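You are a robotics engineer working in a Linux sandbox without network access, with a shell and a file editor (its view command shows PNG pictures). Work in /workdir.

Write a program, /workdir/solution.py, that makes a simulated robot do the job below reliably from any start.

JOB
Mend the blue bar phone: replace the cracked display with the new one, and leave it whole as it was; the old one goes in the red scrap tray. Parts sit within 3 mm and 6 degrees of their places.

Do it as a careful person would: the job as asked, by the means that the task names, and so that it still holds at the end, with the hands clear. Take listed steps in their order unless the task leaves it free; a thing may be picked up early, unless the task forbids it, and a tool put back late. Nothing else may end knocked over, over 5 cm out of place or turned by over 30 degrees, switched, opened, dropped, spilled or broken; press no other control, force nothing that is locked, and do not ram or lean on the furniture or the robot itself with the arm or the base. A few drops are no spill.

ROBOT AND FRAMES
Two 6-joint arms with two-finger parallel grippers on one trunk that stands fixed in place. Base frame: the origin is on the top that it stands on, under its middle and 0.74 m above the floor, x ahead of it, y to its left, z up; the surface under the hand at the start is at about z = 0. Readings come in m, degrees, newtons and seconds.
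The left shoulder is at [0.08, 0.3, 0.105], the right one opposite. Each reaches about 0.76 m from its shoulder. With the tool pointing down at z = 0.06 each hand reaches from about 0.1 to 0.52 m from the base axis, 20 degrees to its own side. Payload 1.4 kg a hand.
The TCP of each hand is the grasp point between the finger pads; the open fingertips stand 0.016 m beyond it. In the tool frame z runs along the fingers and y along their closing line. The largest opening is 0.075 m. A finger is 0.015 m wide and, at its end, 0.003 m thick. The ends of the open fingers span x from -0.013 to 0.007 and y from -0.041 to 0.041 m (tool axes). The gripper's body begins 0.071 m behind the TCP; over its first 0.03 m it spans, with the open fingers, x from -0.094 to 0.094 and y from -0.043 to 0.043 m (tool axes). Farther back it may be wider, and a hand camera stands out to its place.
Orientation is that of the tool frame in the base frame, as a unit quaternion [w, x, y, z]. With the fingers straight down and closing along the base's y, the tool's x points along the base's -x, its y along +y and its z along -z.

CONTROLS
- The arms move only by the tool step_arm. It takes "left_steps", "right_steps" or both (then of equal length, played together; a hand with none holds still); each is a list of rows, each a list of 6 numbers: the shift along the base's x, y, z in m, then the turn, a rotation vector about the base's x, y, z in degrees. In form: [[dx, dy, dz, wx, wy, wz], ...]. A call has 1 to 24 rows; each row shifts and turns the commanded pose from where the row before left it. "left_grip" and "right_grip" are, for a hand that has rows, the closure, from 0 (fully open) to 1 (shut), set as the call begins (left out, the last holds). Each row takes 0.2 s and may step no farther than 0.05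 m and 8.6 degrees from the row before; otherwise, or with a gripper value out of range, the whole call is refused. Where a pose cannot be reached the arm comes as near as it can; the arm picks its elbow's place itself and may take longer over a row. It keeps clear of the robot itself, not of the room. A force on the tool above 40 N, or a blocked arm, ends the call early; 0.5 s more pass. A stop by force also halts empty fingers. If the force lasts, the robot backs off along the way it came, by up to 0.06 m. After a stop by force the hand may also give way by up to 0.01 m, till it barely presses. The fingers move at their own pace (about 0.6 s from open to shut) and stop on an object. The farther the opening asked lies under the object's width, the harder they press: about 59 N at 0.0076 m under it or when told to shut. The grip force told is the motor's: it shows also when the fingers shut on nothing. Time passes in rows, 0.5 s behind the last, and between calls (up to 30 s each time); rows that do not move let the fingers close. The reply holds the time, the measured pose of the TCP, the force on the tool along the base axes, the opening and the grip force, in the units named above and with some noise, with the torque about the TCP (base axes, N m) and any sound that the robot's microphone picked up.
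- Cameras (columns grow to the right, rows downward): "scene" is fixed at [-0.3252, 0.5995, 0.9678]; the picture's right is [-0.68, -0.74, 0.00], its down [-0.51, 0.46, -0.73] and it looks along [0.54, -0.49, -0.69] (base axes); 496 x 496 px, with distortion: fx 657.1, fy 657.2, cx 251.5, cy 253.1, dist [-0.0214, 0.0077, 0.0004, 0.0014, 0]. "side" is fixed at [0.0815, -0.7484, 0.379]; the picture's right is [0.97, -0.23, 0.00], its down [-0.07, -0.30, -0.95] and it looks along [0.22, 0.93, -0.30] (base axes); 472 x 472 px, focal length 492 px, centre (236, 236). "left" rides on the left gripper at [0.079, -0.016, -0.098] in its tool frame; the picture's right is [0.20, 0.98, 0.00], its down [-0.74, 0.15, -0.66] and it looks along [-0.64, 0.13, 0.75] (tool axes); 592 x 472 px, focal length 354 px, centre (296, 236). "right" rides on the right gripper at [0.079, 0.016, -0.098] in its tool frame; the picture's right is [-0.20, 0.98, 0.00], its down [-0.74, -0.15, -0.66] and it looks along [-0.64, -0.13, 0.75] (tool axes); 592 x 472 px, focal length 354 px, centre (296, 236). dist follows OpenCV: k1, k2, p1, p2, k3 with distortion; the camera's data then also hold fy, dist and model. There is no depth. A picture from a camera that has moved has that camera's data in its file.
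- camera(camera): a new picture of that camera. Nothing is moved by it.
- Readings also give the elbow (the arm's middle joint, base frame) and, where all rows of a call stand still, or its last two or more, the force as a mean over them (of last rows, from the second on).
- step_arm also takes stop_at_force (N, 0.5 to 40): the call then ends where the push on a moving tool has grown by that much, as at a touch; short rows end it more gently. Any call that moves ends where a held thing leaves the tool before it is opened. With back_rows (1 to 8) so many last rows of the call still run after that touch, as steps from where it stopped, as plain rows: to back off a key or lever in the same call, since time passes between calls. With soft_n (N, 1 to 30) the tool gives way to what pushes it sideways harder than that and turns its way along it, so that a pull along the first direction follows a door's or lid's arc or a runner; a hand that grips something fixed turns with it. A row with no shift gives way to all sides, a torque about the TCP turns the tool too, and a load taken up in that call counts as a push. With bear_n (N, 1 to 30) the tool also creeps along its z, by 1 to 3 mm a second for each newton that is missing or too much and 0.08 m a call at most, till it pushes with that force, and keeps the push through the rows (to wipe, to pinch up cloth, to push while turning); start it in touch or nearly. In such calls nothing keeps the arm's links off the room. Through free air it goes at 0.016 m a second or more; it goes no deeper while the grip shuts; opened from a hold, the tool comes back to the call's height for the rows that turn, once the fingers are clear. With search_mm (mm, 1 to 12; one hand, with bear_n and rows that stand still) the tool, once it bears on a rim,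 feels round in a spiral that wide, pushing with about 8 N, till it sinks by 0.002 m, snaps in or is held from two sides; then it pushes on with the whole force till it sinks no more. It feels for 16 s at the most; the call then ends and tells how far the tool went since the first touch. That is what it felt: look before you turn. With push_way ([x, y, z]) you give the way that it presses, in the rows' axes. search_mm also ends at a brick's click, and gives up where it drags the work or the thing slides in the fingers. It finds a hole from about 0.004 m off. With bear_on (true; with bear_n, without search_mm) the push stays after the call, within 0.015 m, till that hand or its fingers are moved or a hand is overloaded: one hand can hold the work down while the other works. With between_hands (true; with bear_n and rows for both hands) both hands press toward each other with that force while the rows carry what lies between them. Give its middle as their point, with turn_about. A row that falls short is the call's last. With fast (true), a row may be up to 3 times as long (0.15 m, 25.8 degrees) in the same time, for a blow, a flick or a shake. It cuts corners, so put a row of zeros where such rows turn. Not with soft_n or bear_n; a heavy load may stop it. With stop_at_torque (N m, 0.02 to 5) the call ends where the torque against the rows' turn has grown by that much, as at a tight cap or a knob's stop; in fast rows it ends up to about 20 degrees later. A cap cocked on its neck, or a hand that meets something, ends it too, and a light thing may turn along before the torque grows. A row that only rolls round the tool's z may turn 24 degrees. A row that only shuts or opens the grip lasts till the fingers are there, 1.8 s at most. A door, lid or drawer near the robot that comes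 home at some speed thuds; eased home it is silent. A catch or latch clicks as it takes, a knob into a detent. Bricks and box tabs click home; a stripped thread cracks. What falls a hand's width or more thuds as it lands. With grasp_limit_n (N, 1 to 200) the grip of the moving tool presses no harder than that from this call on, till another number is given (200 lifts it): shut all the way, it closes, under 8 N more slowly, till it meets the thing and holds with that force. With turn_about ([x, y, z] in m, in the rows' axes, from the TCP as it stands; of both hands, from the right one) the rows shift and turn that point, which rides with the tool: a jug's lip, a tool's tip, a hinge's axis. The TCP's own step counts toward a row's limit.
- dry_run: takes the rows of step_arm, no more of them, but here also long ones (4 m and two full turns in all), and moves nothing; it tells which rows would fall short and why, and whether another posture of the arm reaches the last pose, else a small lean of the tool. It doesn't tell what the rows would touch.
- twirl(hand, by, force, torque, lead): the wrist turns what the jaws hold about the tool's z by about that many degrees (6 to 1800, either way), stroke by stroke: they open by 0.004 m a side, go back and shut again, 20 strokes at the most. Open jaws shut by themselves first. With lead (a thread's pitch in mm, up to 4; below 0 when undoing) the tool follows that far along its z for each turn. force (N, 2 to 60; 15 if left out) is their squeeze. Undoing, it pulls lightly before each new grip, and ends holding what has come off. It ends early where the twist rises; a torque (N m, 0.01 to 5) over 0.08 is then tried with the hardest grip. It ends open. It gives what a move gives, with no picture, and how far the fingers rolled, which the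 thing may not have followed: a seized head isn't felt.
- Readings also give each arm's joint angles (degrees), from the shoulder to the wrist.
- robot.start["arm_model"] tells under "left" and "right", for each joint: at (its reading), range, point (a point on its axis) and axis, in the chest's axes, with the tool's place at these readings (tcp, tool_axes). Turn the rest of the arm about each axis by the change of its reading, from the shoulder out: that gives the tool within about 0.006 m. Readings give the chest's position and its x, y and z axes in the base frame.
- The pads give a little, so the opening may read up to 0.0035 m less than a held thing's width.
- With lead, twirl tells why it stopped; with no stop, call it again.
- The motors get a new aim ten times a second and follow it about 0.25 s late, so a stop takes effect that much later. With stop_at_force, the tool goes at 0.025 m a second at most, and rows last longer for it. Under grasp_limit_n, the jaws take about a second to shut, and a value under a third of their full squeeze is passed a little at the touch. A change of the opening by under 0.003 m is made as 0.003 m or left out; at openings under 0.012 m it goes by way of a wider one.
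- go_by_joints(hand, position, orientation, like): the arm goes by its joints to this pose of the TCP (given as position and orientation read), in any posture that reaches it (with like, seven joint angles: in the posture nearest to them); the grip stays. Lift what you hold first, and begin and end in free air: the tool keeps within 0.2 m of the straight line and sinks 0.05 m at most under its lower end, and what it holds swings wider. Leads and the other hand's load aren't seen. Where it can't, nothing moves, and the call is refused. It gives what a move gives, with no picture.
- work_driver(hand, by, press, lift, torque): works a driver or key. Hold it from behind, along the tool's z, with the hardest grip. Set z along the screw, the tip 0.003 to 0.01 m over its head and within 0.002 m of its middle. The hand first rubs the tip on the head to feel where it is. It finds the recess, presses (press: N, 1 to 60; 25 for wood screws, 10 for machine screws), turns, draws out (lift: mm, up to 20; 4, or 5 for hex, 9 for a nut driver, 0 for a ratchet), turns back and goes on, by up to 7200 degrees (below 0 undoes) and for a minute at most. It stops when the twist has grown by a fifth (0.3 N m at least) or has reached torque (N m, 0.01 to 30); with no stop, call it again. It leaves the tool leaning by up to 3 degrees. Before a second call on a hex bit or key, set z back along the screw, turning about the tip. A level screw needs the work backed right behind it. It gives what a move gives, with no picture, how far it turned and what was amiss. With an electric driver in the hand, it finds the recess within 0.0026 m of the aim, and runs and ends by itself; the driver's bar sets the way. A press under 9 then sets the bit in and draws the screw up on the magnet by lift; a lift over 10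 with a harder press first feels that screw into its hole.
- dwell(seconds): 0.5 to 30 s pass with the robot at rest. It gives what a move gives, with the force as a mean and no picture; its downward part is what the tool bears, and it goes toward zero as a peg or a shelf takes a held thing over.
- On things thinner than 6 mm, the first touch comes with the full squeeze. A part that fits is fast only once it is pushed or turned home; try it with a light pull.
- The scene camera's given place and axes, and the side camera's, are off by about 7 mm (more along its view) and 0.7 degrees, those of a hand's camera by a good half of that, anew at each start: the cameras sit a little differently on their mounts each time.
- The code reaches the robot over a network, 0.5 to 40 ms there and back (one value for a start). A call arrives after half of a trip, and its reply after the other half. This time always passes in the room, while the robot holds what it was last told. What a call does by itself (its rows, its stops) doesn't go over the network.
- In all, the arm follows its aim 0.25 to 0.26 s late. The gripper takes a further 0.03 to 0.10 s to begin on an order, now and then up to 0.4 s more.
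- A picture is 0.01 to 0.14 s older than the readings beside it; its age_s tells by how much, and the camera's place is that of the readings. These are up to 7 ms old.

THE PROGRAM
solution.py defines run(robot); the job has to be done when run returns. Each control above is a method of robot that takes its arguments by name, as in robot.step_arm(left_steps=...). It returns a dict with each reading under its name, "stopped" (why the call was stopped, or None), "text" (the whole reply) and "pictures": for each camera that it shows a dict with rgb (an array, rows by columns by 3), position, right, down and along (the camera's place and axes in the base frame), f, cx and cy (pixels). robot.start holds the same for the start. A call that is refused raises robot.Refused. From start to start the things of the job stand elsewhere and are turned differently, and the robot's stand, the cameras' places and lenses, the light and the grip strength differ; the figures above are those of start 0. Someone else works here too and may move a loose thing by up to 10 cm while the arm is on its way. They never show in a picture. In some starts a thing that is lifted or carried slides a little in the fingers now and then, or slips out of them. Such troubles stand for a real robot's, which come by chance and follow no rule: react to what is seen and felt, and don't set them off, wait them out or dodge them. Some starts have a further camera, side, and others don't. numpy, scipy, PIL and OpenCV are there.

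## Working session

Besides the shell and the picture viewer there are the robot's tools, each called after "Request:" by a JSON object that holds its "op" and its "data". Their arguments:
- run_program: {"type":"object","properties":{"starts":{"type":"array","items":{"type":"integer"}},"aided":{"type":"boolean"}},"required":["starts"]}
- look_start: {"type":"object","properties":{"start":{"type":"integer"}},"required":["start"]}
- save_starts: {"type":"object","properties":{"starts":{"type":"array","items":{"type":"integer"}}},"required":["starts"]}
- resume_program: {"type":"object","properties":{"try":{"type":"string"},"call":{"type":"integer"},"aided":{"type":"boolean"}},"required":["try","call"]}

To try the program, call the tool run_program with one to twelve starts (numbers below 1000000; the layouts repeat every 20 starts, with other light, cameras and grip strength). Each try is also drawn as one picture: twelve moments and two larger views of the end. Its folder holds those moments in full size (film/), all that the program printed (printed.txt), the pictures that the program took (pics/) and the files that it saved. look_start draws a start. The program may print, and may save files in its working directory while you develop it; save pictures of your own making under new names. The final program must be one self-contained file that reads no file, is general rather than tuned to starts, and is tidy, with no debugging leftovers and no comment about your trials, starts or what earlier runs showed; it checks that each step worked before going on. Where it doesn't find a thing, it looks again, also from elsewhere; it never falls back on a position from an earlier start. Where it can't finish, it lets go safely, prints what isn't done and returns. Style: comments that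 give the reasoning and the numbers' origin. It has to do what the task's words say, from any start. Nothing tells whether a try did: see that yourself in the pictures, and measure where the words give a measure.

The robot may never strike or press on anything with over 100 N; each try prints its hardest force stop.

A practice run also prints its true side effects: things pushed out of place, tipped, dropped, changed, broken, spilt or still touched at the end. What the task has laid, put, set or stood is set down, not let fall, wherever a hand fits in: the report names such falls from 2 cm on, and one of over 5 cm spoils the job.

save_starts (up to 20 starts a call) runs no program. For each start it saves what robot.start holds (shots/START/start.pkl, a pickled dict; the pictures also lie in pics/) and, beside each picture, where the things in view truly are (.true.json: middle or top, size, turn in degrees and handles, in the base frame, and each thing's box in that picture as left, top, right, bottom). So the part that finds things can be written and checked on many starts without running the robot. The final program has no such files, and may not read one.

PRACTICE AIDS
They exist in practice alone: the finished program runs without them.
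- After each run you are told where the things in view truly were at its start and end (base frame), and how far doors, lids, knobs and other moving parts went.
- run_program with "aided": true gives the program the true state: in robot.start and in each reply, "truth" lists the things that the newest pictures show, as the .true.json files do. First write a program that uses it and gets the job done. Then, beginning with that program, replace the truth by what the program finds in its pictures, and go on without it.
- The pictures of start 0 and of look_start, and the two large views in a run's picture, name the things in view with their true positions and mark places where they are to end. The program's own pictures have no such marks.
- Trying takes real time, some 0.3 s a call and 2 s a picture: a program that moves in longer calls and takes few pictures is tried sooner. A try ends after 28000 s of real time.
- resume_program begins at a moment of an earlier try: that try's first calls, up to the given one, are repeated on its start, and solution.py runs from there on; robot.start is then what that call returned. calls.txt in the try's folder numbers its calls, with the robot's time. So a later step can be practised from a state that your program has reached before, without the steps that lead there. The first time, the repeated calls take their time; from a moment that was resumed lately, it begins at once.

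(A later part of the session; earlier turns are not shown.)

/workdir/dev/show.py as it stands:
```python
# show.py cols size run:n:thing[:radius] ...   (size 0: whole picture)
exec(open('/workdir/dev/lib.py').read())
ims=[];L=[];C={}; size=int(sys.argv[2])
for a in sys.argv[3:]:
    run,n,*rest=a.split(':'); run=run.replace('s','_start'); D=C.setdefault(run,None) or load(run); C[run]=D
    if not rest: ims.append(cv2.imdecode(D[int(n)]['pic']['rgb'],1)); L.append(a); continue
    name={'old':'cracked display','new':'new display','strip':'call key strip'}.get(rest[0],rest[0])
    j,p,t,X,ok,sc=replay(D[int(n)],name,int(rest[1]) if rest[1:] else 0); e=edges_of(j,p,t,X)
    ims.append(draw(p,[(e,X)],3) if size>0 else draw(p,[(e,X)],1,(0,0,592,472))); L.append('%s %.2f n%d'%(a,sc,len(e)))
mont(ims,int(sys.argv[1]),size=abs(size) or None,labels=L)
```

Request:
{"op": "run_program", "data": {"starts": [18,19,22,23], "aided": true}}

```text
start 18: the program ran to its end; ended at 1099 s after 1096 calls; force stops 0; side effects: none; picture: runs/027_start18/film.png
truly, at the start (base frame, m): new display middle [0.188, -0.002, 0.003], turned 120.0 degrees; call key strip middle [0.2, -0.13, 0.026], turned -90.0 degrees; number keypad middle [0.17, -0.13, 0.026], turned -90.0 degrees; rear housing middle [0.206, -0.13, 0.014], turned -90.0 degrees; steel inner frame middle [0.206, -0.13, 0.02], turned -90.0 degrees; blue front cover middle [0.206, -0.13, 0.023], turned -90.0 degrees; cracked display middle [0.23, -0.13, 0.019], turned -90.0 degrees; scrap tray top [0.138, 0.172, 0.004], turned -56.0 degrees; bar phone leaflet middle [0.411, -0.084, 0.133], turned -95.0 degrees; red scrap tray middle [0.138, 0.172, 0.01], turned -56.0 degrees; screen press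 leaflet middle [0.469, -0.545, 0.133], turned -90.0 degrees; gold phone body middle [0.146, -0.53, 0.004], turned -90.0 degrees; red pressure plate middle [0.301, -0.57, 0.017], turned 0.0 degrees; new white screen middle [0.146, -0.62, 0.015], turned -90.0 degrees; screen rest middle [0.146, -0.62, 0.007], turned -90.0 degrees
truly, at the end (base frame, m): new display middle [0.188, -0.002, 0.003], turned 120.0 degrees; earpiece middle [0.255, -0.266, 0.009], turned -90.0 degrees; call key strip middle [0.198, -0.266, 0.01], turned -90.0 degrees; number keypad middle [0.168, -0.265, 0.01], turned -90.0 degrees; rear housing middle [0.206, -0.13, 0.014], turned -90.0 degrees; steel inner frame middle [0.204, -0.265, 0.004], turned -90.0 degrees; blue front cover middle [0.217, 0.068, 0.006], turned -90.0 degrees; cracked display middle [0.23, -0.13, 0.019], turned -90.0 degrees; scrap tray top [0.138, 0.172, 0.004], turned -56.0 degrees; gold phone body middle [0.146, -0.53, 0.004], turned -90.0 degrees; red pressure plate middle [0.301, -0.57, 0.017], turned 0.0 degrees; new white screen middle [0.146, -0.62, 0.015], turned -90.0 degrees; screen rest middle [0.146, -0.62, 0.007], turned -90.0 degrees; red scrap tray middle [0.138, 0.172, 0.01], turned -56.0 degrees; screen press leaflet middle [0.469, -0.545, 0.133], turned -90.0 degrees; bar phone leaflet middle [0.437, -0.096, 0.133], turned -88.0 degrees
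again: the right arm: injected: the held thing left the tool
again: the fingers cannot get round the frame
again: the keypad is not where it was
again: the fingers missed the keypad
again: the fingers cannot get round the keypad
again: the keypad does not go in
stopped: the hands cannot bring the keypad to the frame
not done: keypad to frame, cracked display to tray, new display to phone, frame to phone, cover to phone
while withdrawing: the hands cannot bring the keypad to the table
calls 1096 pics 162 clock 1099 cpu 202 real 1968

start 19: the program ran to its end; ended at 716 s after 464 calls; force stops 0; side effects: none; picture: runs/027_start19/film.png
truly, at the start (base frame, m): new display middle [0.263, 0.101, 0.003], turned 112.0 degrees; call key strip middle [0.25, -0.08, 0.026], turned -90.0 degrees; number keypad middle [0.22, -0.08, 0.026], turned -90.0 degrees; rear housing middle [0.256, -0.08, 0.014], turned -90.0 degrees; steel inner frame middle [0.256, -0.08, 0.02], turned -90.0 degrees; blue front cover middle [0.256, -0.08, 0.023], turned -90.0 degrees; cracked display middle [0.28, -0.08, 0.019], turned -90.0 degrees; scrap tray top [0.276, 0.221, 0.004], turned -93.0 degrees; red scrap tray middle [0.276, 0.221, 0.01], turned -93.0 degrees; bar phone leaflet middle [0.474, 0.185, 0.133], turned -92.0 degrees; screen press leaflet middle [0.519, -0.495, 0.133], turned -90.0 degrees; red pressure plate middle [0.351, -0.52, 0.017], turned 0.0 degrees; gold phone body middle [0.196, -0.48, 0.004], turned -90.0 degrees; new white screen middle [0.196, -0.57, 0.015], turned -90.0 degrees
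truly, at the end (base frame, m): new display middle [0.28, -0.08, 0.019], turned -90.0 degrees; earpiece middle [0.307, -0.084, 0.026], turned -91.0 degrees; call key strip middle [0.25, -0.08, 0.026], turned -90.0 degrees; number keypad middle [0.22, -0.08, 0.026], turned -90.0 degrees; rear housing middle [0.256, -0.08, 0.014], turned -90.0 degrees; steel inner frame middle [0.256, -0.08, 0.02], turned -90.0 degrees; blue front cover middle [0.256, -0.08, 0.023], turned -90.0 degrees; cracked display middle [0.277, 0.223, 0.007], turned -93.0 degrees; scrap tray top [0.276, 0.221, 0.004], turned -93.0 degrees; gold phone body middle [0.196, -0.48, 0.004], turned -90.0 degrees; new white screen middle [0.196, -0.57, 0.015], turned -90.0 degrees; screen rest middle [0.196, -0.57, 0.007], turned -90.0 degrees; red scrap tray middle [0.276, 0.221, 0.01], turned -93.0 degrees; red pressure plate middle [0.351, -0.52, 0.017], turned 0.0 degrees; screen press leaflet middle [0.519, -0.495, 0.133], turned -90.0 degrees; bar phone leaflet middle [0.474, 0.185, 0.133], turned -92.0 degrees
again: the right arm: injected: the held thing left the tool
again: the fingers missed the cracked display
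done
calls 464 pics 86 clock 716 cpu 119 real 1293

start 22: the program ran to its end; ended at 462 s after 394 calls; force stops 0; side effects: none; picture: runs/027_start22/film.png
truly, at the start (base frame, m): new display middle [0.46, -0.168, 0.003], turned -133.0 degrees; call key strip middle [0.3, -0.13, 0.026], turned -90.0 degrees; number keypad middle [0.27, -0.13, 0.026], turned -90.0 degrees; rear housing middle [0.306, -0.13, 0.014], turned -90.0 degrees; steel inner frame middle [0.306, -0.13, 0.02], turned -90.0 degrees; blue front cover middle [0.306, -0.13, 0.023], turned -90.0 degrees; cracked display middle [0.33, -0.13, 0.019], turned -90.0 degrees; scrap tray top [0.221, 0.041, 0.004], turned 144.0 degrees; bar phone leaflet middle [0.561, 0.095, 0.133], turned -92.0 degrees; red pressure plate middle [0.401, -0.57, 0.017], turned 0.0 degrees; screen press leaflet middle [0.569, -0.545, 0.133], turned -90.0 degrees; gold phone body middle [0.246, -0.53, 0.004], turned -90.0 degrees; red scrap tray middle [0.221, 0.041, 0.01], turned 144.0 degrees; new white screen middle [0.246, -0.62, 0.015], turned -90.0 degrees; screen rest middle [0.246, -0.62, 0.007], turned -90.0 degrees
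truly, at the end (base frame, m): new display middle [0.46, -0.168, 0.003], turned -133.0 degrees; earpiece middle [0.295, -0.26, 0.009], turned -88.0 degrees; call key strip middle [0.238, -0.263, 0.01], turned -88.0 degrees; number keypad middle [0.207, -0.264, 0.01], turned -88.0 degrees; rear housing middle [0.306, -0.13, 0.014], turned -90.0 degrees; steel inner frame middle [0.243, -0.262, 0.004], turned -87.0 degrees; blue front cover middle [0.319, 0.0, 0.006], turned -30.0 degrees; cracked display middle [0.33, -0.13, 0.019], turned -90.0 degrees; scrap tray top [0.221, 0.041, 0.004], turned 144.0 degrees; gold phone body middle [0.246, -0.53, 0.004], turned -90.0 degrees; new white screen middle [0.246, -0.62, 0.015], turned -90.0 degrees; screen rest middle [0.246, -0.62, 0.007], turned -90.0 degrees; red pressure plate middle [0.401, -0.57, 0.017], turned 0.0 degrees; red scrap tray middle [0.221, 0.041, 0.01], turned 144.0 degrees; screen press leaflet middle [0.569, -0.545, 0.133], turned -90.0 degrees
again: the right arm: injected: the held thing left the tool
again: the fingers cannot get round the frame
again: the fingers missed the keypad
again: the fingers cannot get round the keypad
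stopped: the hands cannot bring the call key strip to the frame
not done: call key strip to frame, cracked display to tray, new display to phone, frame to phone, cover to phone
calls 394 pics 74 clock 462 cpu 79 real 885

start 23: the program ran to its end; ended at 828 s after 532 calls; force stops 0; side effects: none; picture: runs/027_start23/film.png
truly, at the start (base frame, m): new display middle [0.35, -0.199, 0.003], turned 95.0 degrees; call key strip middle [0.35, -0.08, 0.026], turned -90.0 degrees; number keypad middle [0.32, -0.08, 0.026], turned -90.0 degrees; rear housing middle [0.356, -0.08, 0.014], turned -90.0 degrees; steel inner frame middle [0.356, -0.08, 0.02], turned -90.0 degrees; blue front cover middle [0.356, -0.08, 0.023], turned -90.0 degrees; cracked display middle [0.38, -0.08, 0.019], turned -90.0 degrees; scrap tray top [0.231, 0.332, 0.004], turned -65.0 degrees; red scrap tray middle [0.231, 0.332, 0.01], turned -65.0 degrees; gold phone body middle [0.296, -0.48, 0.004], turned -90.0 degrees; red pressure plate middle [0.451, -0.52, 0.017], turned 0.0 degrees; bar phone leaflet middle [0.581, 0.095, 0.133], turned -89.0 degrees; screen press leaflet middle [0.619, -0.495, 0.133], turned -90.0 degrees; new white screen middle [0.296, -0.57, 0.015], turned -90.0 degrees
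truly, at the end (base frame, m): new display middle [0.38, -0.08, 0.019], turned -90.0 degrees; earpiece middle [0.408, -0.08, 0.025], turned -89.0 degrees; call key strip middle [0.35, -0.079, 0.026], turned -90.0 degrees; number keypad middle [0.32, -0.08, 0.026], turned -90.0 degrees; rear housing middle [0.356, -0.08, 0.014], turned -90.0 degrees; steel inner frame middle [0.356, -0.08, 0.02], turned -90.0 degrees; blue front cover middle [0.356, -0.08, 0.023], turned -90.0 degrees; cracked display middle [0.274, 0.04, 0.007], turned -27.0 degrees; gold phone body middle [0.296, -0.48, 0.004], turned -90.0 degrees; new white screen middle [0.296, -0.57, 0.015], turned -90.0 degrees; screen rest middle [0.296, -0.57, 0.007], turned -90.0 degrees; red pressure plate middle [0.451, -0.52, 0.017], turned 0.0 degrees; red scrap tray middle [0.274, 0.056, 0.01], turned -76.0 degrees; screen press leaflet middle [0.619, -0.495, 0.133], turned -90.0 degrees
again: the right arm: injected: the held thing left the tool
again: the tray is not where it was
again: something is in the way of the cracked display
again: the fingers cannot get round the frame
done
calls 532 pics 105 clock 828 cpu 112 real 1435
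```

```bash
cd /workdir/runs; F='reaches\|route str\|would fall\|nudge\|relax'; grep -v "$F" 027_start18/log.txt | sed -n '/INJECT/,$p' | cut -c1-165 | head -75; echo ======; grep -v "$F" 027_start22/log.txt | sed -n '/INJECT/,$p' | cut -c1-165 | head -60
```

```text
  96   192    INJECT drop at row 11 of 24
  98   192 MISHAP the right arm: injected: the held thing left the tool
  98   192 inspect  frame (199 -185 0.0 y1 t0.5) 140.0 3.0
  99   192 park  right
 104   214    #29 see phone ok 0.86/0.60/25 (204 -129 0.0 y-1 t0.0) derr [-1.2 0.6 -0.9 -0.5 0.3 0.2] true(206 -130 8 y0 t0)
 104   214    #29 see frame ok 0.94/0.85/57 (195 -179 8.6 y-4 t18.7) derr [0.0 0.0 0.0 0.0 -0.0 0.0] true(198 -181 0 y-2 t19)
 104   214    #29 see phone ok 0.92/0.61/25 (204 -129 0.0 y-1 t0.0) derr [-0.0 -0.0 0.0 -0.0 0.0 -0.0] true(206 -130 8 y0 t0)
 104   214    #29 see frame ok 0.92/0.83/25 (195 -179 8.2 y-4 t18.7) derr [0.0 0.0 -0.0 0.0 0.0 0.0] true(198 -181 0 y-2 t19)
 106   214    plan right grasp(22 0 18.3 y0 t0.0) -> table (214 -262 0.0 y-3 t0.0)
 106   214 pick  right frame (22 0 18.3 y0 t0.0)
 106   214 park  left
 109   232    grip [10.0] -> 10.1 at (191 -401 145.2 y-35 t0.1)
 112   242    grip [65.3] -> 65.3 at (196 -219 78.1 y-4 t18.6)
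 113   242    #30 see phone ok 0.97/0.40/2 (204 -129 0.0 y-1 t0.0) derr [-3.3 0.6 0.0 0.9 -0.2 -0.3] true(206 -130 8 y0 t0)
 113   242    #30 see frame ok 0.98/0.00/1 (195 -179 8.1 y-3 t19.0) derr [-0.0 -0.0 -0.0 -0.0 0.0 -0.0] true(198 -181 0 y-2 t19)
 113   242    #30 see phone ok 0.98/0.00/1 (204 -129 0.0 y-1 t0.0) derr [-0.0 -0.0 0.0 0.0 0.0 -0.0] true(206 -130 8 y0 t0)
 113   242    #30 see frame ok 0.98/0.00/1 (195 -179 8.1 y-3 t19.0) derr [-0.0 -0.0 -0.0 -0.0 0.0 0.0] true(198 -181 0 y-2 t19)
 115   246    grip [61.4] -> 61.2 at (218 -190 39.1 y-3 t19.3)
 116   246    #31 see phone ok 0.97/0.00/1 (204 -129 0.0 y-1 t0.0) derr [1.4 -0.8 -0.7 -0.1 0.1 0.1] true(206 -130 8 y0 t0)
 116   246    #31 see frame ok 0.96/0.00/1 (196 -179 7.7 y-3 t19.1) derr [-0.0 -0.0 0.0 -0.0 -0.0 -0.0] true(198 -181 0 y-2 t19)
 116   246    #31 see phone ok 0.97/0.00/1 (204 -129 0.0 y-1 t0.0) derr [-0.0 0.0 -0.0 -0.0 0.0 0.0] true(206 -130 8 y0 t0)
 116   246    #31 see frame ok 0.96/0.00/1 (196 -179 7.6 y-3 t19.1) derr [0.0 -0.0 0.0 -0.0 -0.0 -0.0] true(198 -181 0 y-2 t19)
 120   249    settle [1.1 -0.1 1.8 -0.0 -0.3 -0.0]
 122   250    #32 see phone ok 0.96/0.00/1 (204 -129 0.0 y-1 t0.0) derr [-0.6 0.8 -0.0 -0.0 -0.1 0.1] true(206 -130 8 y0 t0)
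 122   250    #32 see frame ok 0.98/0.00/1 (195 -179 7.7 y-3 t19.2) derr [0.0 -0.0 -0.0 -0.0 -0.0 0.0] true(198 -181 0 y-2 t19)
 122   250    #32 see phone ok 0.96/0.00/1 (204 -129 0.0 y-1 t0.0) derr [-0.0 0.0 0.0 0.0 0.0 -0.0] true(206 -130 8 y0 t0)
 122   250    #32 see frame ok 0.98/0.00/1 (195 -179 7.7 y-3 t19.2) derr [0.0 -0.0 -0.0 -0.0 -0.0 -0.0] true(198 -181 0 y-2 t19)
 126   254    settle [0.7 0.1 1.7 0.0 -0.2 0.0]
 128   255    #33 see phone ok 0.98/0.00/1 (204 -129 0.0 y-1 t0.0) derr [0.0 -0.1 -0.1 -0.1 0.0 0.1] true(206 -130 8 y0 t0)
 128   255    #33 see frame ok 0.98/0.00/1 (195 -179 7.7 y-3 t19.3) derr [0.0 0.0 -0.0 -0.0 -0.0 -0.0] true(198 -181 0 y-2 t19)
 128   255    #33 see phone ok 0.98/0.00/1 (204 -129 0.0 y-1 t0.0) derr [0.0 0.0 0.0 -0.0 -0.0 0.0] true(206 -130 8 y0 t0)
 128   255    #33 see frame ok 0.98/0.00/1 (195 -179 7.7 y-3 t19.3) derr [-0.0 -0.0 -0.0 -0.0 0.0 -0.0] true(198 -181 0 y-2 t19)
 132   258    settle [0.8 -0.3 1.7 -0.1 -0.2 -0.0]
 134   259    #34 see phone ok 0.98/0.00/1 (204 -129 0.0 y-1 t0.0) derr [-0.0 -0.3 -0.0 0.0 -0.1 -0.1] true(206 -130 8 y0 t0)
 134   259    #34 see frame ok 0.98/0.00/1 (195 -179 7.8 y-3 t19.2) derr [-0.0 0.0 -0.0 0.0 0.0 0.0] true(198 -181 0 y-2 t19)
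 134   259    #34 see phone ok 0.97/0.00/1 (204 -129 0.0 y-1 t0.0) derr [0.0 -0.0 0.0 0.0 0.0 -0.0] true(206 -130 8 y0 t0)
 134   259    #34 see frame ok 0.98/0.00/1 (195 -179 7.8 y-3 t19.2) derr [-0.0 0.0 -0.0 0.0 0.0 0.0] true(198 -181 0 y-2 t19)
 134   259 MISHAP the fingers cannot get round the frame
 136   259    plan right grasp(46 0 18.3 y0 t0.0) -> table (214 -262 0.0 y-3 t0.0)
 136   259 pick  right frame (46 0 18.3 y0 t0.0)
 138   263    grip [65.3] -> 65.3 at (215 -222 77.2 y-3 t19.1)
 139   263    #35 see phone ok 0.96/0.00/1 (204 -129 0.0 y-1 t0.0) derr [-0.9 1.0 0.1 0.3 0.1 0.1] true(206 -130 8 y0 t0)
 139   263    #35 see frame ok 1.00/0.00/1 (196 -178 7.2 y-3 t19.2) derr [-0.0 -0.0 0.0 -0.0 0.0 -0.0] true(198 -181 0 y-2 t19)
 139   263    #35 see phone ok 0.96/0.00/1 (204 -129 0.0 y-1 t0.0) derr [-0.0 0.0 -0.0 0.0 0.0 -0.0] true(206 -130 8 y0 t0)
 139   263    #35 see frame ok 1.00/0.00/1 (196 -178 7.2 y-3 t19.2) derr [0.0 -0.0 0.0 -0.0 -0.0 -0.0] true(198 -181 0 y-2 t19)
 141   267    grip [61.4] -> 61.2 at (240 -192 37.8 y-3 t19.4)
 142   267    #36 see phone ok 0.95/0.60/25 (204 -129 0.0 y-1 t0.0) derr [1.2 -1.4 -0.0 -0.1 -0.1 -0.4] true(206 -130 8 y0 t0)
 142   267    #36 see frame ok 0.90/0.53/25 (196 -179 7.3 y-3 t19.3) derr [0.0 0.0 -0.0 0.0 -0.0 0.0] true(198 -181 0 y-2 t19)
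 142   267    #36 see phone ok 0.94/0.29/25 (204 -129 0.0 y-1 t0.0) derr [0.0 0.0 0.0 -0.0 -0.0 0.0] true(206 -130 8 y0 t0)
 142   267    #36 see frame ok 0.90/0.54/25 (196 -179 7.3 y-3 t19.3) derr [0.0 0.0 -0.0 0.0 -0.0 -0.0] true(198 -181 0 y-2 t19)
 146   273    settle [-0.7 0.2 1.5 -0.1 0.3 -0.1]
 148   274    #37 see phone ok 0.94/0.50/25 (204 -129 0.0 y-1 t0.0) derr [0.0 0.1 -0.1 -0.1 0.2 0.1] true(206 -130 8 y0 t0)
 148   274    #37 see frame ok 0.95/0.66/14 (196 -179 7.6 y-3 t19.1) derr [0.0 -0.0 -0.0 -0.0 -0.0 0.0] true(198 -181 0 y-2 t19)
 148   274    #37 see phone ok 0.93/0.16/25 (204 -129 0.0 y-1 t0.0) derr [-0.0 0.0 -0.0 -0.0 0.0 0.0] true(206 -130 8 y0 t0)
 148   274    #37 see frame ok 0.95/0.61/14 (196 -179 7.6 y-3 t19.1) derr [0.0 -0.0 -0.0 -0.0 -0.0 0.0] true(198 -181 0 y-2 t19)
 152   280    settle [-1.3 0.2 1.4 -0.1 0.1 -0.0]
 154   281    #38 see phone ok 0.94/0.61/25 (204 -129 0.0 y-1 t0.0) derr [0.1 0.0 -0.0 -0.1 -0.1 -0.0] true(206 -130 8 y0 t0)
 154   281    #38 see frame ok 0.95/0.66/25 (196 -179 7.6 y-3 t19.1) derr [0.0 -0.0 -0.0 -0.0 -0.0 0.0] true(198 -181 0 y-2 t19)
 154   281    #38 see phone ok 0.94/0.28/25 (204 -129 0.0 y-1 t0.0) derr [-0.0 -0.0 -0.0 -0.0 0.0 0.0] true(206 -130 8 y0 t0)
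 154   281    #38 see frame ok 0.95/0.66/25 (196 -179 7.6 y-3 t19.1) derr [0.0 -0.0 -0.0 -0.0 -0.0 0.0] true(198 -181 0 y-2 t19)
 158   288    settle [-0.8 -0.4 1.3 -0.0 0.5 -0.2]
 160   288    #39 see phone ok 0.92/0.49/25 (204 -129 0.0 y-1 t0.0) derr [-0.2 0.8 0.4 0.0 -0.0 0.2] true(206 -130 8 y0 t0)
 160   288    #39 see frame ok 0.95/0.65/14 (196 -179 7.6 y-3 t19.2) derr [0.0 -0.0 -0.0 -0.0 -0.0 0.0] true(198 -181 0 y-2 t19)
 160   288    #39 see phone ok 0.92/0.26/25 (204 -129 0.0 y-1 t0.0) derr [-0.0 -0.0 -0.0 -0.0 0.0 0.0] true(206 -130 8 y0 t0)
 160   288    #39 see frame ok 0.95/0.63/14 (196 -179 7.6 y-3 t19.2) derr [0.0 -0.0 -0.0 -0.0 -0.0 0.0] true(198 -181 0 y-2 t19)
 161   293    grip [0.0 45.0] -> 50.2 at (240 -187 27.3 y-3 t19.2)
 163   294    #40 see frame ok 0.78/0.54/25 in hand [-44.8 -0.7 -20.7 -0.2 -0.6 0.6]
 164   294    plan right grasp(45 0 20.2 y-1 t0.7) -> table (214 -262 0.0 y-3 t0.0)
 164   294 lay  right frame table (214 -262 0.0 y-3 t0.0)
 164   294    skim [21 21 20 18 17 16 15 13 12 11 10 8 8]
 166   299    #41 see frame ok 0.78/0.61/25 in hand [-44.9 -0.6 -20.5 -0.1 -0.6 0.6]
 169   302    touch_down lag 6.2 f [-1.1 0.2 1.7] miss [-0.2 0.3 8.2 0.3 0.1 -0.1]
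 171   305    grip [59.2] -> 59.3 at (259 -264 28.4 y-3 t1.1)
 174   307    #42 see frame ok 1.00/0.00/1 (212 -261 0.0 y-3 t0.0) derr [-0.6 0.6 2.3 0.3 0.6 0.0] true(216 -262 0 y-2 t0)
 174   307 check  keypad
======
  95   176    INJECT drop at row 15 of 23
  97   176 MISHAP the right arm: injected: the held thing left the tool
  97   176 inspect  frame (288 -196 0.0 y1 t0.4) 140.0 3.0
 100   190    grip [75.0] -> 74.9 at (215 -225 137.4 y20 t0.2)
 101   190    #29 see phone ok 0.87/0.48/25 (311 -126 0.0 y-0 t0.0) derr [-0.3 2.2 -1.1 0.2 -0.1 0.2] true(306 -130 8 y0 t0)
 101   190    #29 see frame ok 1.00/0.57/2 (287 -188 6.6 y2 t15.7) derr [0.0 -0.0 -0.0 -0.0 0.0 -0.0] true(282 -193 0 y2 t16)
 101   190    #29 see phone ok 0.93/0.53/25 (311 -126 0.0 y-0 t0.0) derr [0.0 0.0 0.0 0.0 -0.0 0.0] true(306 -130 8 y0 t0)
 101   190    #29 see frame ok 1.00/0.00/1 (287 -188 6.6 y2 t15.8) derr [-0.0 -0.0 -0.0 -0.0 0.0 -0.0] true(282 -193 0 y2 t16)
 103   190    plan right grasp(22 0 18.3 y0 t0.0) -> table (319 -256 0.0 y2 t0.0)
 103   190 pick  right frame (22 0 18.3 y0 t0.0)
 105   197    grip [65.3] -> 65.0 at (283 -220 79.9 y2 t15.4)
 106   197    #30 see phone ok 0.99/0.00/1 (311 -126 0.0 y-0 t0.0) derr [0.5 -1.5 1.9 0.1 -0.8 0.1] true(306 -130 8 y0 t0)
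 106   197    #30 see frame ok 1.00/0.00/1 (287 -188 6.8 y2 t15.7) derr [-0.0 0.0 -0.0 0.0 0.0 0.0] true(282 -193 0 y2 t16)
 106   197    #30 see phone ok 1.00/0.00/1 (311 -126 0.0 y-0 t0.0) derr [0.0 0.0 -0.0 -0.0 -0.0 0.0] true(306 -130 8 y0 t0)
 106   197    #30 see frame ok 1.00/0.00/1 (287 -188 6.8 y2 t15.7) derr [-0.0 -0.0 -0.0 -0.0 0.0 0.0] true(282 -193 0 y2 t16)
 108   200    grip [61.4] -> 61.0 at (310 -198 37.9 y2 t15.7)
 109   200    #31 see phone ok 1.00/0.00/1 (311 -126 0.0 y-0 t0.0) derr [0.1 -0.9 -0.5 -0.0 0.1 -0.1] true(306 -130 8 y0 t0)
 109   200    #31 see frame ok 1.00/0.00/1 (287 -188 6.5 y2 t16.0) derr [0.0 -0.0 0.0 -0.0 -0.0 -0.0] true(282 -193 0 y2 t16)
 109   200    #31 see phone ok 1.00/0.00/1 (311 -126 0.0 y-0 t0.0) derr [-0.0 0.0 -0.0 0.0 0.0 0.0] true(306 -130 8 y0 t0)
 109   200    #31 see frame ok 1.00/0.00/1 (287 -188 6.5 y2 t16.0) derr [0.0 -0.0 0.0 -0.0 -0.0 -0.0] true(282 -193 0 y2 t16)
 114   205    settle [0.1 -0.9 0.9 -0.0 -0.1 0.0]
 116   206    #32 see phone ok 1.00/0.00/1 (311 -126 0.0 y-0 t0.0) derr [-0.5 1.0 0.1 -0.0 0.1 0.2] true(306 -130 8 y0 t0)
 116   206    #32 see frame ok 1.00/0.00/1 (287 -188 6.7 y2 t15.9) derr [-0.0 0.0 -0.0 0.0 0.0 0.0] true(282 -193 0 y2 t16)
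 116   206    #32 see phone ok 1.00/0.00/1 (311 -126 0.0 y-0 t0.0) derr [0.0 -0.0 0.0 -0.0 -0.0 -0.0] true(306 -130 8 y0 t0)
 116   206    #32 see frame ok 1.00/0.00/1 (287 -188 6.7 y2 t15.9) derr [-0.0 0.0 -0.0 0.0 0.0 0.0] true(282 -193 0 y2 t16)
 123   212    settle [-0.1 0.1 0.7 0.1 0.1 -0.1]
 125   213    #33 see phone ok 0.98/0.00/1 (311 -126 0.0 y-0 t0.0) derr [-0.0 0.1 0.3 0.0 -0.0 -0.1] true(306 -130 8 y0 t0)
 125   213    #33 see frame ok 1.00/0.00/1 (287 -188 6.8 y2 t15.9) derr [0.0 0.0 -0.0 0.0 0.0 0.0] true(282 -193 0 y2 t16)
 125   213    #33 see phone ok 0.99/0.00/1 (311 -126 0.0 y-0 t0.0) derr [-0.0 -0.0 -0.0 -0.0 -0.0 -0.0] true(306 -130 8 y0 t0)
 125   213    #33 see frame ok 1.00/0.00/1 (287 -188 6.8 y2 t15.9) derr [-0.0 0.0 0.0 0.0 -0.0 0.0] true(282 -193 0 y2 t16)
 130   217    settle [-0.3 -0.0 1.0 -0.1 -0.1 0.1]
 132   218    #34 see phone ok 0.99/0.00/1 (311 -126 0.0 y-0 t0.0) derr [0.5 -0.7 -0.0 -0.1 -0.0 -0.1] true(306 -130 8 y0 t0)
 132   218    #34 see frame ok 1.00/0.00/1 (287 -188 6.8 y2 t15.9) derr [-0.0 -0.0 0.0 -0.0 -0.0 -0.0] true(282 -193 0 y2 t16)
 132   218    #34 see phone ok 0.99/0.00/1 (311 -126 0.0 y-0 t0.0) derr [0.0 0.0 -0.0 0.0 0.0 -0.0] true(306 -130 8 y0 t0)
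 132   218    #34 see frame ok 1.00/0.00/1 (287 -188 6.8 y2 t15.9) derr [-0.0 -0.0 0.0 -0.0 0.0 0.0] true(282 -193 0 y2 t16)
 132   218 MISHAP the fingers cannot get round the frame
 134   218    plan right grasp(46 0 18.3 y0 t0.0) -> table (319 -256 0.0 y2 t0.0)
 134   218 pick  right frame (46 0 18.3 y0 t0.0)
 136   222    grip [65.3] -> 65.0 at (305 -218 77.0 y2 t15.4)
 137   222    #35 see phone ok 0.97/0.00/1 (311 -126 0.0 y-0 t0.0) derr [0.1 0.8 -0.6 0.2 -0.2 0.1] true(306 -130 8 y0 t0)
 137   222    #35 see frame ok 1.00/0.00/1 (287 -188 6.3 y2 t16.0) derr [-0.0 -0.0 0.0 -0.0 -0.0 -0.0] true(282 -193 0 y2 t16)
 137   222    #35 see phone ok 0.97/0.00/1 (311 -126 0.0 y-0 t0.0) derr [-0.0 0.0 -0.0 0.0 0.0 0.0] true(306 -130 8 y0 t0)
 137   222    #35 see frame ok 1.00/0.00/1 (287 -188 6.3 y2 t16.0) derr [0.0 -0.0 0.0 -0.0 -0.0 -0.0] true(282 -193 0 y2 t16)
 139   226    grip [61.4] -> 61.0 at (330 -198 36.5 y2 t15.8)
 140   226    #36 see phone ok 0.98/0.00/1 (311 -126 0.0 y-0 t0.0) derr [-0.1 -1.2 -0.1 -0.1 0.1 -0.3] true(306 -130 8 y0 t0)
 140   226    #36 see frame ok 0.90/0.73/25 (287 -188 6.1 y2 t15.9) derr [0.0 -0.0 0.0 0.0 -0.0 -0.0] true(282 -193 0 y2 t16)
 140   226    #36 see phone ok 0.98/0.00/1 (311 -126 0.0 y-0 t0.0) derr [0.0 -0.0 -0.0 -0.0 0.0 0.0] true(306 -130 8 y0 t0)
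 140   226    #36 see frame ok 0.90/0.73/25 (287 -188 6.1 y2 t15.9) derr [0.0 0.0 0.0 0.0 -0.0 -0.0] true(282 -193 0 y2 t16)
 146   232    settle [0.2 -0.6 0.9 0.0 -0.1 -0.0]
 148   233    #37 see phone ok 0.99/0.00/1 (311 -126 0.0 y-0 t0.0) derr [-0.1 1.1 0.1 -0.0 0.2 0.4] true(306 -130 8 y0 t0)
 148   233    #37 see frame ok 0.96/0.00/1 (287 -188 6.5 y2 t16.0) derr [0.0 0.0 -0.0 0.0 -0.0 -0.0] true(282 -193 0 y2 t16)
 148   233    #37 see phone ok 0.99/0.00/1 (311 -126 0.0 y-0 t0.0) derr [0.0 -0.0 0.0 -0.0 0.0 0.0] true(306 -130 8 y0 t0)
 148   233    #37 see frame ok 0.96/0.00/1 (287 -188 6.5 y2 t16.0) derr [0.0 0.0 0.0 0.0 -0.0 0.0] true(282 -193 0 y2 t16)
 156   239    settle [0.2 0.5 0.7 -0.0 -0.1 0.1]
 158   240    #38 see phone ok 0.99/0.00/1 (311 -126 0.0 y-0 t0.0) derr [0.3 -0.6 0.1 0.0 -0.1 -0.2] true(306 -130 8 y0 t0)
 158   240    #38 see frame ok 0.96/0.00/1 (287 -188 6.4 y2 t16.0) derr [-0.0 -0.0 0.0 -0.0 0.0 0.0] true(282 -193 0 y2 t16)
 158   240    #38 see phone ok 0.99/0.00/1 (311 -126 0.0 y-0 t0.0) derr [-0.0 0.0 -0.0 -0.0 0.0 0.0] true(306 -130 8 y0 t0)
 158   240    #38 see frame ok 0.96/0.00/1 (287 -188 6.4 y2 t16.0) derr [0.0 -0.0 0.0 -0.0 -0.0 -0.0] true(282 -193 0 y2 t16)
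 165   246    settle [0.7 0.2 0.5 -0.0 -0.2 -0.0]
 167   247    #39 see phone ok 0.99/0.00/1 (311 -126 0.0 y-0 t0.0) derr [0.0 -0.4 0.4 -0.1 0.2 -0.0] true(306 -130 8 y0 t0)
```

```bash
cd /workdir/runs; F='reaches\|route str\|would fall\|nudge\|relax'; grep -v "$F" 027_start23/log.txt | grep  "tray\|MISHAP\|!!" | cut -c1-165 | head -40; echo =====; grep -v "$F" 027_start19/log.txt | grep  "earpi\|MISHAP\|!!\|insert\|pick" | cut -c1-165 | head -50
```

```text
  44   108 identify   tray
  44   108 inspect  tray (236 333 0.0 y-67 t0.0) 45.0 2.0
  49   127    #18 see tray ok 0.78/0.59/26 (234 335 0.0 y-68 t0.0) derr [-1.1 1.6 1.0 1.2 1.0 -0.2] true(231 332 0 y25 t0)
  71   167    !! None ['heard: pop']
 104   206    !! None ['heard: pop']
 109   206 MISHAP the right arm: injected: the held thing left the tool
 183   330    plan left grasp(0 3 19.6 y-90 t10.0) -> tray (234 335 4.0 y142 t0.0)
 213   384    plan left grasp(0 2 18.8 y-90 t9.2) -> tray (234 335 4.0 y142 t0.0)
 213   384 lay  left cracked display tray (234 335 4.0 y142 t0.0)
 218   402    #47 see tray NO 0.53/0.51/29 (234 335 0.0 y-68 t0.0) derr [0.0 0.0 0.0 0.0 0.0 0.0] true(231 332 0 y25 t0)
 218   402 MISHAP the tray is not where it was
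 224   414 MISHAP something is in the way of the cracked display
 229   418 MISHAP something is in the way of the cracked display
 235   423 MISHAP something is in the way of the cracked display
 241   428 MISHAP something is in the way of the cracked display
 256   442 inspect  tray (234 335 0.0 y-68 t0.0) 140.0 3.0
 261   452    #54 see tray NO 0.25/0.17/15 (234 335 0.0 y-68 t0.0) derr [0.0 0.0 0.0 0.0 0.0 0.0] true(279 124 0 y4 t0)
 266   468    #55 see tray NO 0.38/0.37/17 (234 335 0.0 y-68 t0.0) derr [0.0 0.0 0.0 0.0 0.0 0.0] true(279 124 0 y4 t0)
 303   537 identify   tray
 303   537 inspect  tray (269 136 0.0 y0 t0.0) 45.0 2.0
 306   548    #71 see tray NO 0.53/0.45/29 (269 136 0.0 y0 t0.0) derr [0.0 0.0 0.0 0.0 0.0 0.0] true(279 124 0 y4 t0)
 311   563    #72 see tray ok 0.79/0.35/29 (273 136 0.0 y-84 t0.0) derr [1.7 -1.0 -0.6 -0.8 -1.3 0.2] true(279 124 0 y4 t0)
 405   672 MISHAP the fingers cannot get round the frame
 472   746    !! None ['heard: snap']
 525   810    !! None ['heard: snap']
=====
  55   142 pick  right cover (-0 0 20.5 y0 t0.0)
  76   177    !! None ['heard: pop']
  94   192 pick  right frame (22 0 18.3 y0 t0.0)
 113   213    !! None ['heard: pop']
 118   213 MISHAP the right arm: injected: the held thing left the tool
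 126   238 pick  left frame (22 0 18.3 y0 t0.0)
 180   307 check  earpiece
 183   310    #40 see earpiec ok 1.00/0.00/1 (281 23 6.5 y-9 t0.0) derr [-0.0 0.0 -0.1 0.0 0.0 -0.0] true(272 30 6 y-6 t0)
 183   310    misfit earpiec [0.49 0.00] [-0.48 0.07 0.00 -0.00 -0.01 0.03] TRUE rel [-0.9 0.4 0.0] tilt 0 z [0.006, 0.011]
 183   310    judge earpiece frame TRUE rel [-0.9 0.4 0.0] tilt 0 z [0.006, 0.011]
 195   343 pick  left cracked display (0 0 19.0 y-90 t0.0)
 232   408 MISHAP the fingers missed the cracked display
 234   408 pick  left cracked display (-0 0 19.5 y0 t0.0)
 272   459 pick  left new display (-0 0 19.0 y0 t0.0)
 290   486 insert  left new display
 325   550 pick  right new display (-0 -0 19.0 y90 t0.0)
 340   569 insert  right new display
 366   591 pick  right frame (22 0 18.3 y0 t0.0)
 382   615 insert  right frame
 405   643    !! None ['heard: snap']
 412   650 pick  right cover (-0 0 20.5 y0 t0.0)
 429   670 insert  right cover
 457   700    !! None ['heard: snap']
```

```bash
cd /workdir/runs; F='reaches\|route str\|would fall\|nudge\|relax'; grep -v "$F" 027_start23/log.txt | awk '$1>=208 && $1<=262' | cut -c1-175; echo ====; grep -v "$F" 027_start22/log.txt | awk '$1>=168 && $1<=215' | cut -c1-175; cd ../dev; python3 show.py 3 0 027s23:47:tray:130 027s23:48 027s23:18:tray 027s22:41 027s22:42 027s22:43
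```

```text
 209   378    #45 see phone ok 0.95/0.56/25 (347 -82 0.0 y0 t0.0) derr [0.1 -0.2 0.1 0.1 0.0 -0.0] true(356 -80 8 y0 t0)
 210   382    grip [0.0 22.0] -> 43.0 at (371 -79 35.9 y-90 t9.7)
 212   384    #46 see cracked ok 0.94/0.49/25 in hand [-1.3 -0.1 -18.9 7.1 7.3 89.5]
 213   384    plan left grasp(0 2 18.8 y-90 t9.2) -> tray (234 335 4.0 y142 t0.0)
 213   384 lay  left cracked display tray (234 335 4.0 y142 t0.0)
 213   384    skim [23 23 24 24 25 25 26 26 18 11 11 11 11 11 11 11 12 12 12 12 12 13 13 13 13 14 14 14 15 15 15 15 15 15 15 15 16 22 29 36 36 36 36 37 37 37 37 38 38 38 38 38
 218   402    #47 see cracked ok 0.87/0.76/25 in hand [-0.9 -0.2 -19.0 7.3 7.5 89.5]
 218   402    #47 see tray NO 0.53/0.51/29 (234 335 0.0 y-68 t0.0) derr [0.0 0.0 0.0 0.0 0.0 0.0] true(231 332 0 y25 t0)
 218   402 MISHAP the tray is not where it was
 219   402    plan left grasp(0 2 18.9 y-90 t9.5) -> table (325 131 0.0 y111 t0.0)
 219   402 lay  left cracked display table (325 131 0.0 y111 t0.0)
 219   402    skim [6 7 7 7 8 8 8 9 9 9 9 10 10 10 10 11 11 11 12 12 12 12 12 18 19]
 222   411    #48 see cracked ok 0.93/0.55/25 in hand [-1.2 -0.2 -18.9 6.7 7.2 89.2]
 224   414    touch_down lag 12.4 f [-0.9 0.3 7.7] miss [0.0 -0.5 16.4 -0.4 -0.6 -0.1]
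 224   414 MISHAP something is in the way of the cracked display
 225   414    plan left grasp(0 2 18.9 y-89 t8.9) -> table (283 122 0.0 y111 t0.0)
 225   414 lay  left cracked display table (283 122 0.0 y111 t0.0)
 225   414    skim [12 17 13 13 14]
 227   416    #49 see cracked ok 0.96/0.00/1 in hand [-1.1 -0.1 -18.9 6.0 5.8 89.4]
 229   418    touch_down lag 12.2 f [-2.0 1.5 7.2] miss [4.8 -0.4 16.2 -0.5 -0.8 0.2]
 229   418 MISHAP something is in the way of the cracked display
 230   418    plan left grasp(0 1 18.9 y-90 t7.6) -> table (358 134 0.0 y112 t0.0)
 230   418 lay  left cracked display table (358 134 0.0 y112 t0.0)
 230   418    skim [12 12 7 6 7 7 14 14]
 232   420    #50 see cracked ok 0.97/0.00/1 in hand [-0.7 -0.1 -18.7 2.4 0.4 89.6]
 235   423    touch_down lag 12.7 f [-4.0 0.8 6.5] miss [-1.7 0.6 14.7 0.1 1.0 -0.1]
 235   423 MISHAP something is in the way of the cracked display
 236   423    plan left grasp(0 -0 18.7 y-90 t2.2) -> table (358 131 0.0 y81 t0.0)
 236   423 lay  left cracked display table (358 131 0.0 y81 t0.0)
 236   423    skim [12 12 11 12 13 12]
 238   425    #51 see cracked ok 0.95/0.00/1 in hand [-0.6 -0.1 -18.5 1.4 -0.7 89.8]
 241   428    touch_down lag 12.3 f [-1.8 -0.6 6.2] miss [-2.5 2.2 14.3 0.5 0.6 -0.2]
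 241   428 MISHAP something is in the way of the cracked display
 242   428    plan left grasp(1 -0 18.5 y-90 t1.4) -> table (271 113 0.0 y51 t0.0)
 242   428 lay  left cracked display table (271 113 0.0 y51 t0.0)
 242   428    skim [13 13 14 8 9 9 9 9 10 15 15]
 244   431    #52 see cracked ok 0.98/0.00/1 in hand [-0.6 -0.1 -18.6 1.3 -1.6 89.7]
 251   437    touch_down lag 6.1 f [0.0 0.5 3.3] miss [-0.4 0.2 0.1 -0.1 -0.1 -0.0]
 253   440    grip [52.0] -> 52.0 at (272 114 19.1 y-38 t1.7)
 256   442    #53 see cracked ok 0.98/0.00/1 (270 112 0.0 y53 t0.0) derr [0.8 -1.1 -0.0 -1.0 -0.3 0.1] true(276 109 4 y53 t0)
 256   442 inspect  tray (234 335 0.0 y-68 t0.0) 140.0 3.0
 260   452    grip [75.0] -> 75.0 at (215 218 134.6 y80 t0.2)
 261   452    #54 see tray NO 0.25/0.17/15 (234 335 0.0 y-68 t0.0) derr [0.0 0.0 0.0 0.0 0.0 0.0] true(279 124 0 y4 t0)
====
 168   249    grip [0.0 45.0] -> 50.2 at (334 -192 25.4 y2 t16.0)
 170   250    #40 see frame ok 0.83/0.64/25 in hand [-47.0 0.3 -19.5 0.1 0.1 -0.5]
 171   250    plan right grasp(47 0 19.5 y0 t0.1) -> table (247 -259 0.0 y2 t0.0)
 171   250 lay  right frame table (247 -259 0.0 y2 t0.0)
 171   250    skim [19 19 20 20 18 17 15 13 11 10 8 8]
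 173   255    #41 see frame ok 0.83/0.71/25 in hand [-47.0 0.3 -19.5 0.1 -0.1 -0.4]
 180   261    touch_down lag 6.5 f [1.7 0.1 5.8] miss [0.4 0.8 0.5 0.1 -0.1 0.1]
 182   264    grip [59.2] -> 59.3 at (295 -258 20.0 y2 t0.2)
 185   266    #42 see frame ok 1.00/0.00/1 (246 -259 0.0 y2 t0.0) derr [-0.1 0.1 -0.8 0.1 0.2 -0.0] true(242 -260 0 y2 t0)
 185   266 check  keypad
 188   272    grip [75.0] -> 74.9 at (218 -226 55.1 y80 t0.3)
 189   272    #43 see frame ok 1.00/0.00/1 (245 -259 0.0 y2 t0.0) derr [-1.2 -1.1 -0.9 -0.7 0.8 -0.0] true(242 -260 0 y2 t0)
 189   272    #43 see keypad ok 1.00/0.00/1 (209 -261 7.0 y1 t1.7) derr [-0.0 0.0 0.0 0.0 0.0 0.0] true(206 -262 6 y1 t0)
 189   272    misfit keypad [0.81 1.22] [-0.20 -0.58 0.49 -1.59 -0.45 -0.65] TRUE rel [-0.0 -0.7 -1.0] tilt 0 z [0.006, 0.013]
 189   272    judge keypad table TRUE rel [-0.0 -0.7 -1.0] tilt 0 z [0.006, 0.013]
 189   272 check  call key strip
 192   274    #44 see frame ok 1.00/0.00/1 (245 -259 0.0 y1 t0.0) derr [-0.3 0.5 -0.0 0.3 0.2 0.0] true(242 -260 0 y2 t0)
 192   274    #44 see call ke ok 0.89/0.84/25 (240 -258 1.5 y2 t3.9) derr [-0.0 -0.0 -0.3 -0.0 0.0 0.0] true(236 -261 6 y2 t0)
 192   274    misfit call ke [1.29 6.43] [0.89 1.20 -4.99 3.93 0.14 0.29] TRUE rel [-0.0 -0.8 0.0] tilt 0 z [0.006, 0.013]
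 192   274    judge call key strip table TRUE rel [-0.0 -0.8 0.0] tilt 0 z [0.006, 0.013]
 192   274 check  earpiece
 195   277    #45 see frame ok 0.97/0.00/1 (248 -262 0.0 y2 t0.0) derr [1.8 -1.5 1.1 -1.2 -1.4 0.0] true(242 -260 0 y2 t0)
 195   277    #45 see earpiec ok 1.00/0.00/1 (299 -260 6.5 y2 t0.2) derr [-0.0 -0.0 -0.1 -0.0 0.0 -0.0] true(294 -259 6 y2 t0)
 195   277    misfit earpiec [0.67 0.04] [-0.60 -0.33 0.00 0.23 -0.03 0.42] TRUE rel [-0.1 -0.8 0.0] tilt 0 z [0.006, 0.011]
 195   277    judge earpiece frame TRUE rel [-0.1 -0.8 0.0] tilt 0 z [0.006, 0.011]
 197   277    plan right grasp(3 0 18.6 y0 t10.0) -> frame (212 -263 6.5 y2 t0.0)
 197   277 pick  right keypad (3 0 18.6 y0 t10.0)
 199   284    grip [55.8] -> 55.9 at (222 -261 82.6 y1 t9.5)
 200   284    #46 see frame ok 0.98/0.00/1 (246 -259 0.0 y2 t0.0) derr [0.1 3.0 -0.0 1.9 0.0 -0.2] true(242 -260 0 y2 t0)
 200   284    #46 see keypad ok 1.00/0.00/1 (210 -260 5.7 y1 t1.3) derr [-0.0 -0.0 0.0 -0.0 0.0 -0.0] true(206 -262 6 y1 t0)
 200   284    #46 see frame ok 0.98/0.00/1 (246 -259 0.0 y2 t0.0) derr [0.0 0.1 -0.0 0.0 -0.0 -0.0] true(242 -260 0 y2 t0)
 200   284    #46 see keypad ok 1.00/0.00/1 (210 -260 5.6 y1 t1.4) derr [-0.0 -0.0 0.0 -0.0 0.0 -0.0] true(206 -262 6 y1 t0)
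 202   288    grip [51.8] -> 52.1 at (213 -261 37.7 y1 t9.0)
 203   288    #47 see frame ok 0.99/0.00/1 (247 -259 0.0 y2 t0.0) derr [0.1 -0.0 0.2 -0.1 -0.1 0.0] true(242 -260 0 y2 t0)
 203   288    #47 see keypad ok 0.98/0.00/1 (211 -260 6.0 y1 t1.2) derr [-0.0 0.0 -0.0 0.0 0.0 0.0] true(206 -262 6 y1 t0)
 203   288    #47 see frame ok 0.99/0.00/1 (247 -259 0.0 y2 t0.0) derr [0.0 -0.0 0.0 -0.0 -0.0 0.0] true(242 -260 0 y2 t0)
 203   288    #47 see keypad ok 0.98/0.00/1 (211 -260 6.0 y1 t1.2) derr [-0.0 0.0 -0.0 0.0 0.0 0.0] true(206 -262 6 y1 t0)
 206   290    settle [0.3 -0.3 0.4 -0.2 0.0 0.1]
 208   291    #48 see frame ok 0.98/0.00/1 (247 -259 0.0 y2 t0.0) derr [-0.1 -0.1 -0.0 -0.1 0.0 0.0] true(242 -260 0 y2 t0)
 208   291    #48 see keypad ok 0.98/0.00/1 (211 -261 6.4 y2 t0.9) derr [0.0 0.0 -0.0 -0.0 -0.0 -0.0] true(206 -262 6 y1 t0)
 208   291    #48 see frame ok 0.98/0.00/1 (247 -259 0.0 y2 t0.0) derr [0.0 0.0 0.0 0.0 -0.0 -0.0] true(242 -260 0 y2 t0)
 208   291    #48 see keypad ok 0.98/0.00/1 (211 -261 6.4 y2 t0.9) derr [0.0 -0.0 -0.0 -0.0 0.0 -0.0] true(206 -262 6 y1 t0)
 209   294    grip [0.0 15.0] -> 44.2 at (213 -263 25.6 y1 t9.2)
 210   295    grip [51.8] -> 52.1 at (213 -263 25.8 y1 t9.1)
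 210   295 MISHAP the fingers missed the keypad
 212   295    plan right grasp(-0 -0 18.5 y90 t0.0) -> frame (211 -260 6.5 y2 t0.0)
 212   295 pick  right keypad (-0 -0 18.5 y90 t0.0)
 214   302    grip [51.7] -> 52.1 at (209 -263 80.3 y91 t0.6)
 215   302    #49 see frame ok 0.98/0.00/1 (245 -262 0.0 y2 t0.0) derr [-1.6 -0.9 -0.7 -0.8 1.1 0.0] true(243 -263 0 y2 t0)
 215   302    #49 see keypad ok 1.00/0.56/2 (209 -264 7.8 y2 t0.9) derr [0.0 0.0 -0.0 0.0 -0.0 -0.0] true(207 -265 6 y2 t0)
 215   302    #49 see frame ok 0.98/0.00/1 (245 -262 0.0 y2 t0.0) derr [-0.0 -0.0 0.0 -0.0 0.0 -0.0] true(243 -263 0 y2 t0)
 215   302    #49 see keypad ok 1.00/0.00/1 (209 -264 7.9 y2 t1.0) derr [0.0 0.0 -0.0 0.0 -0.0 -0.0] true(207 -265 6 y2 t0)
```

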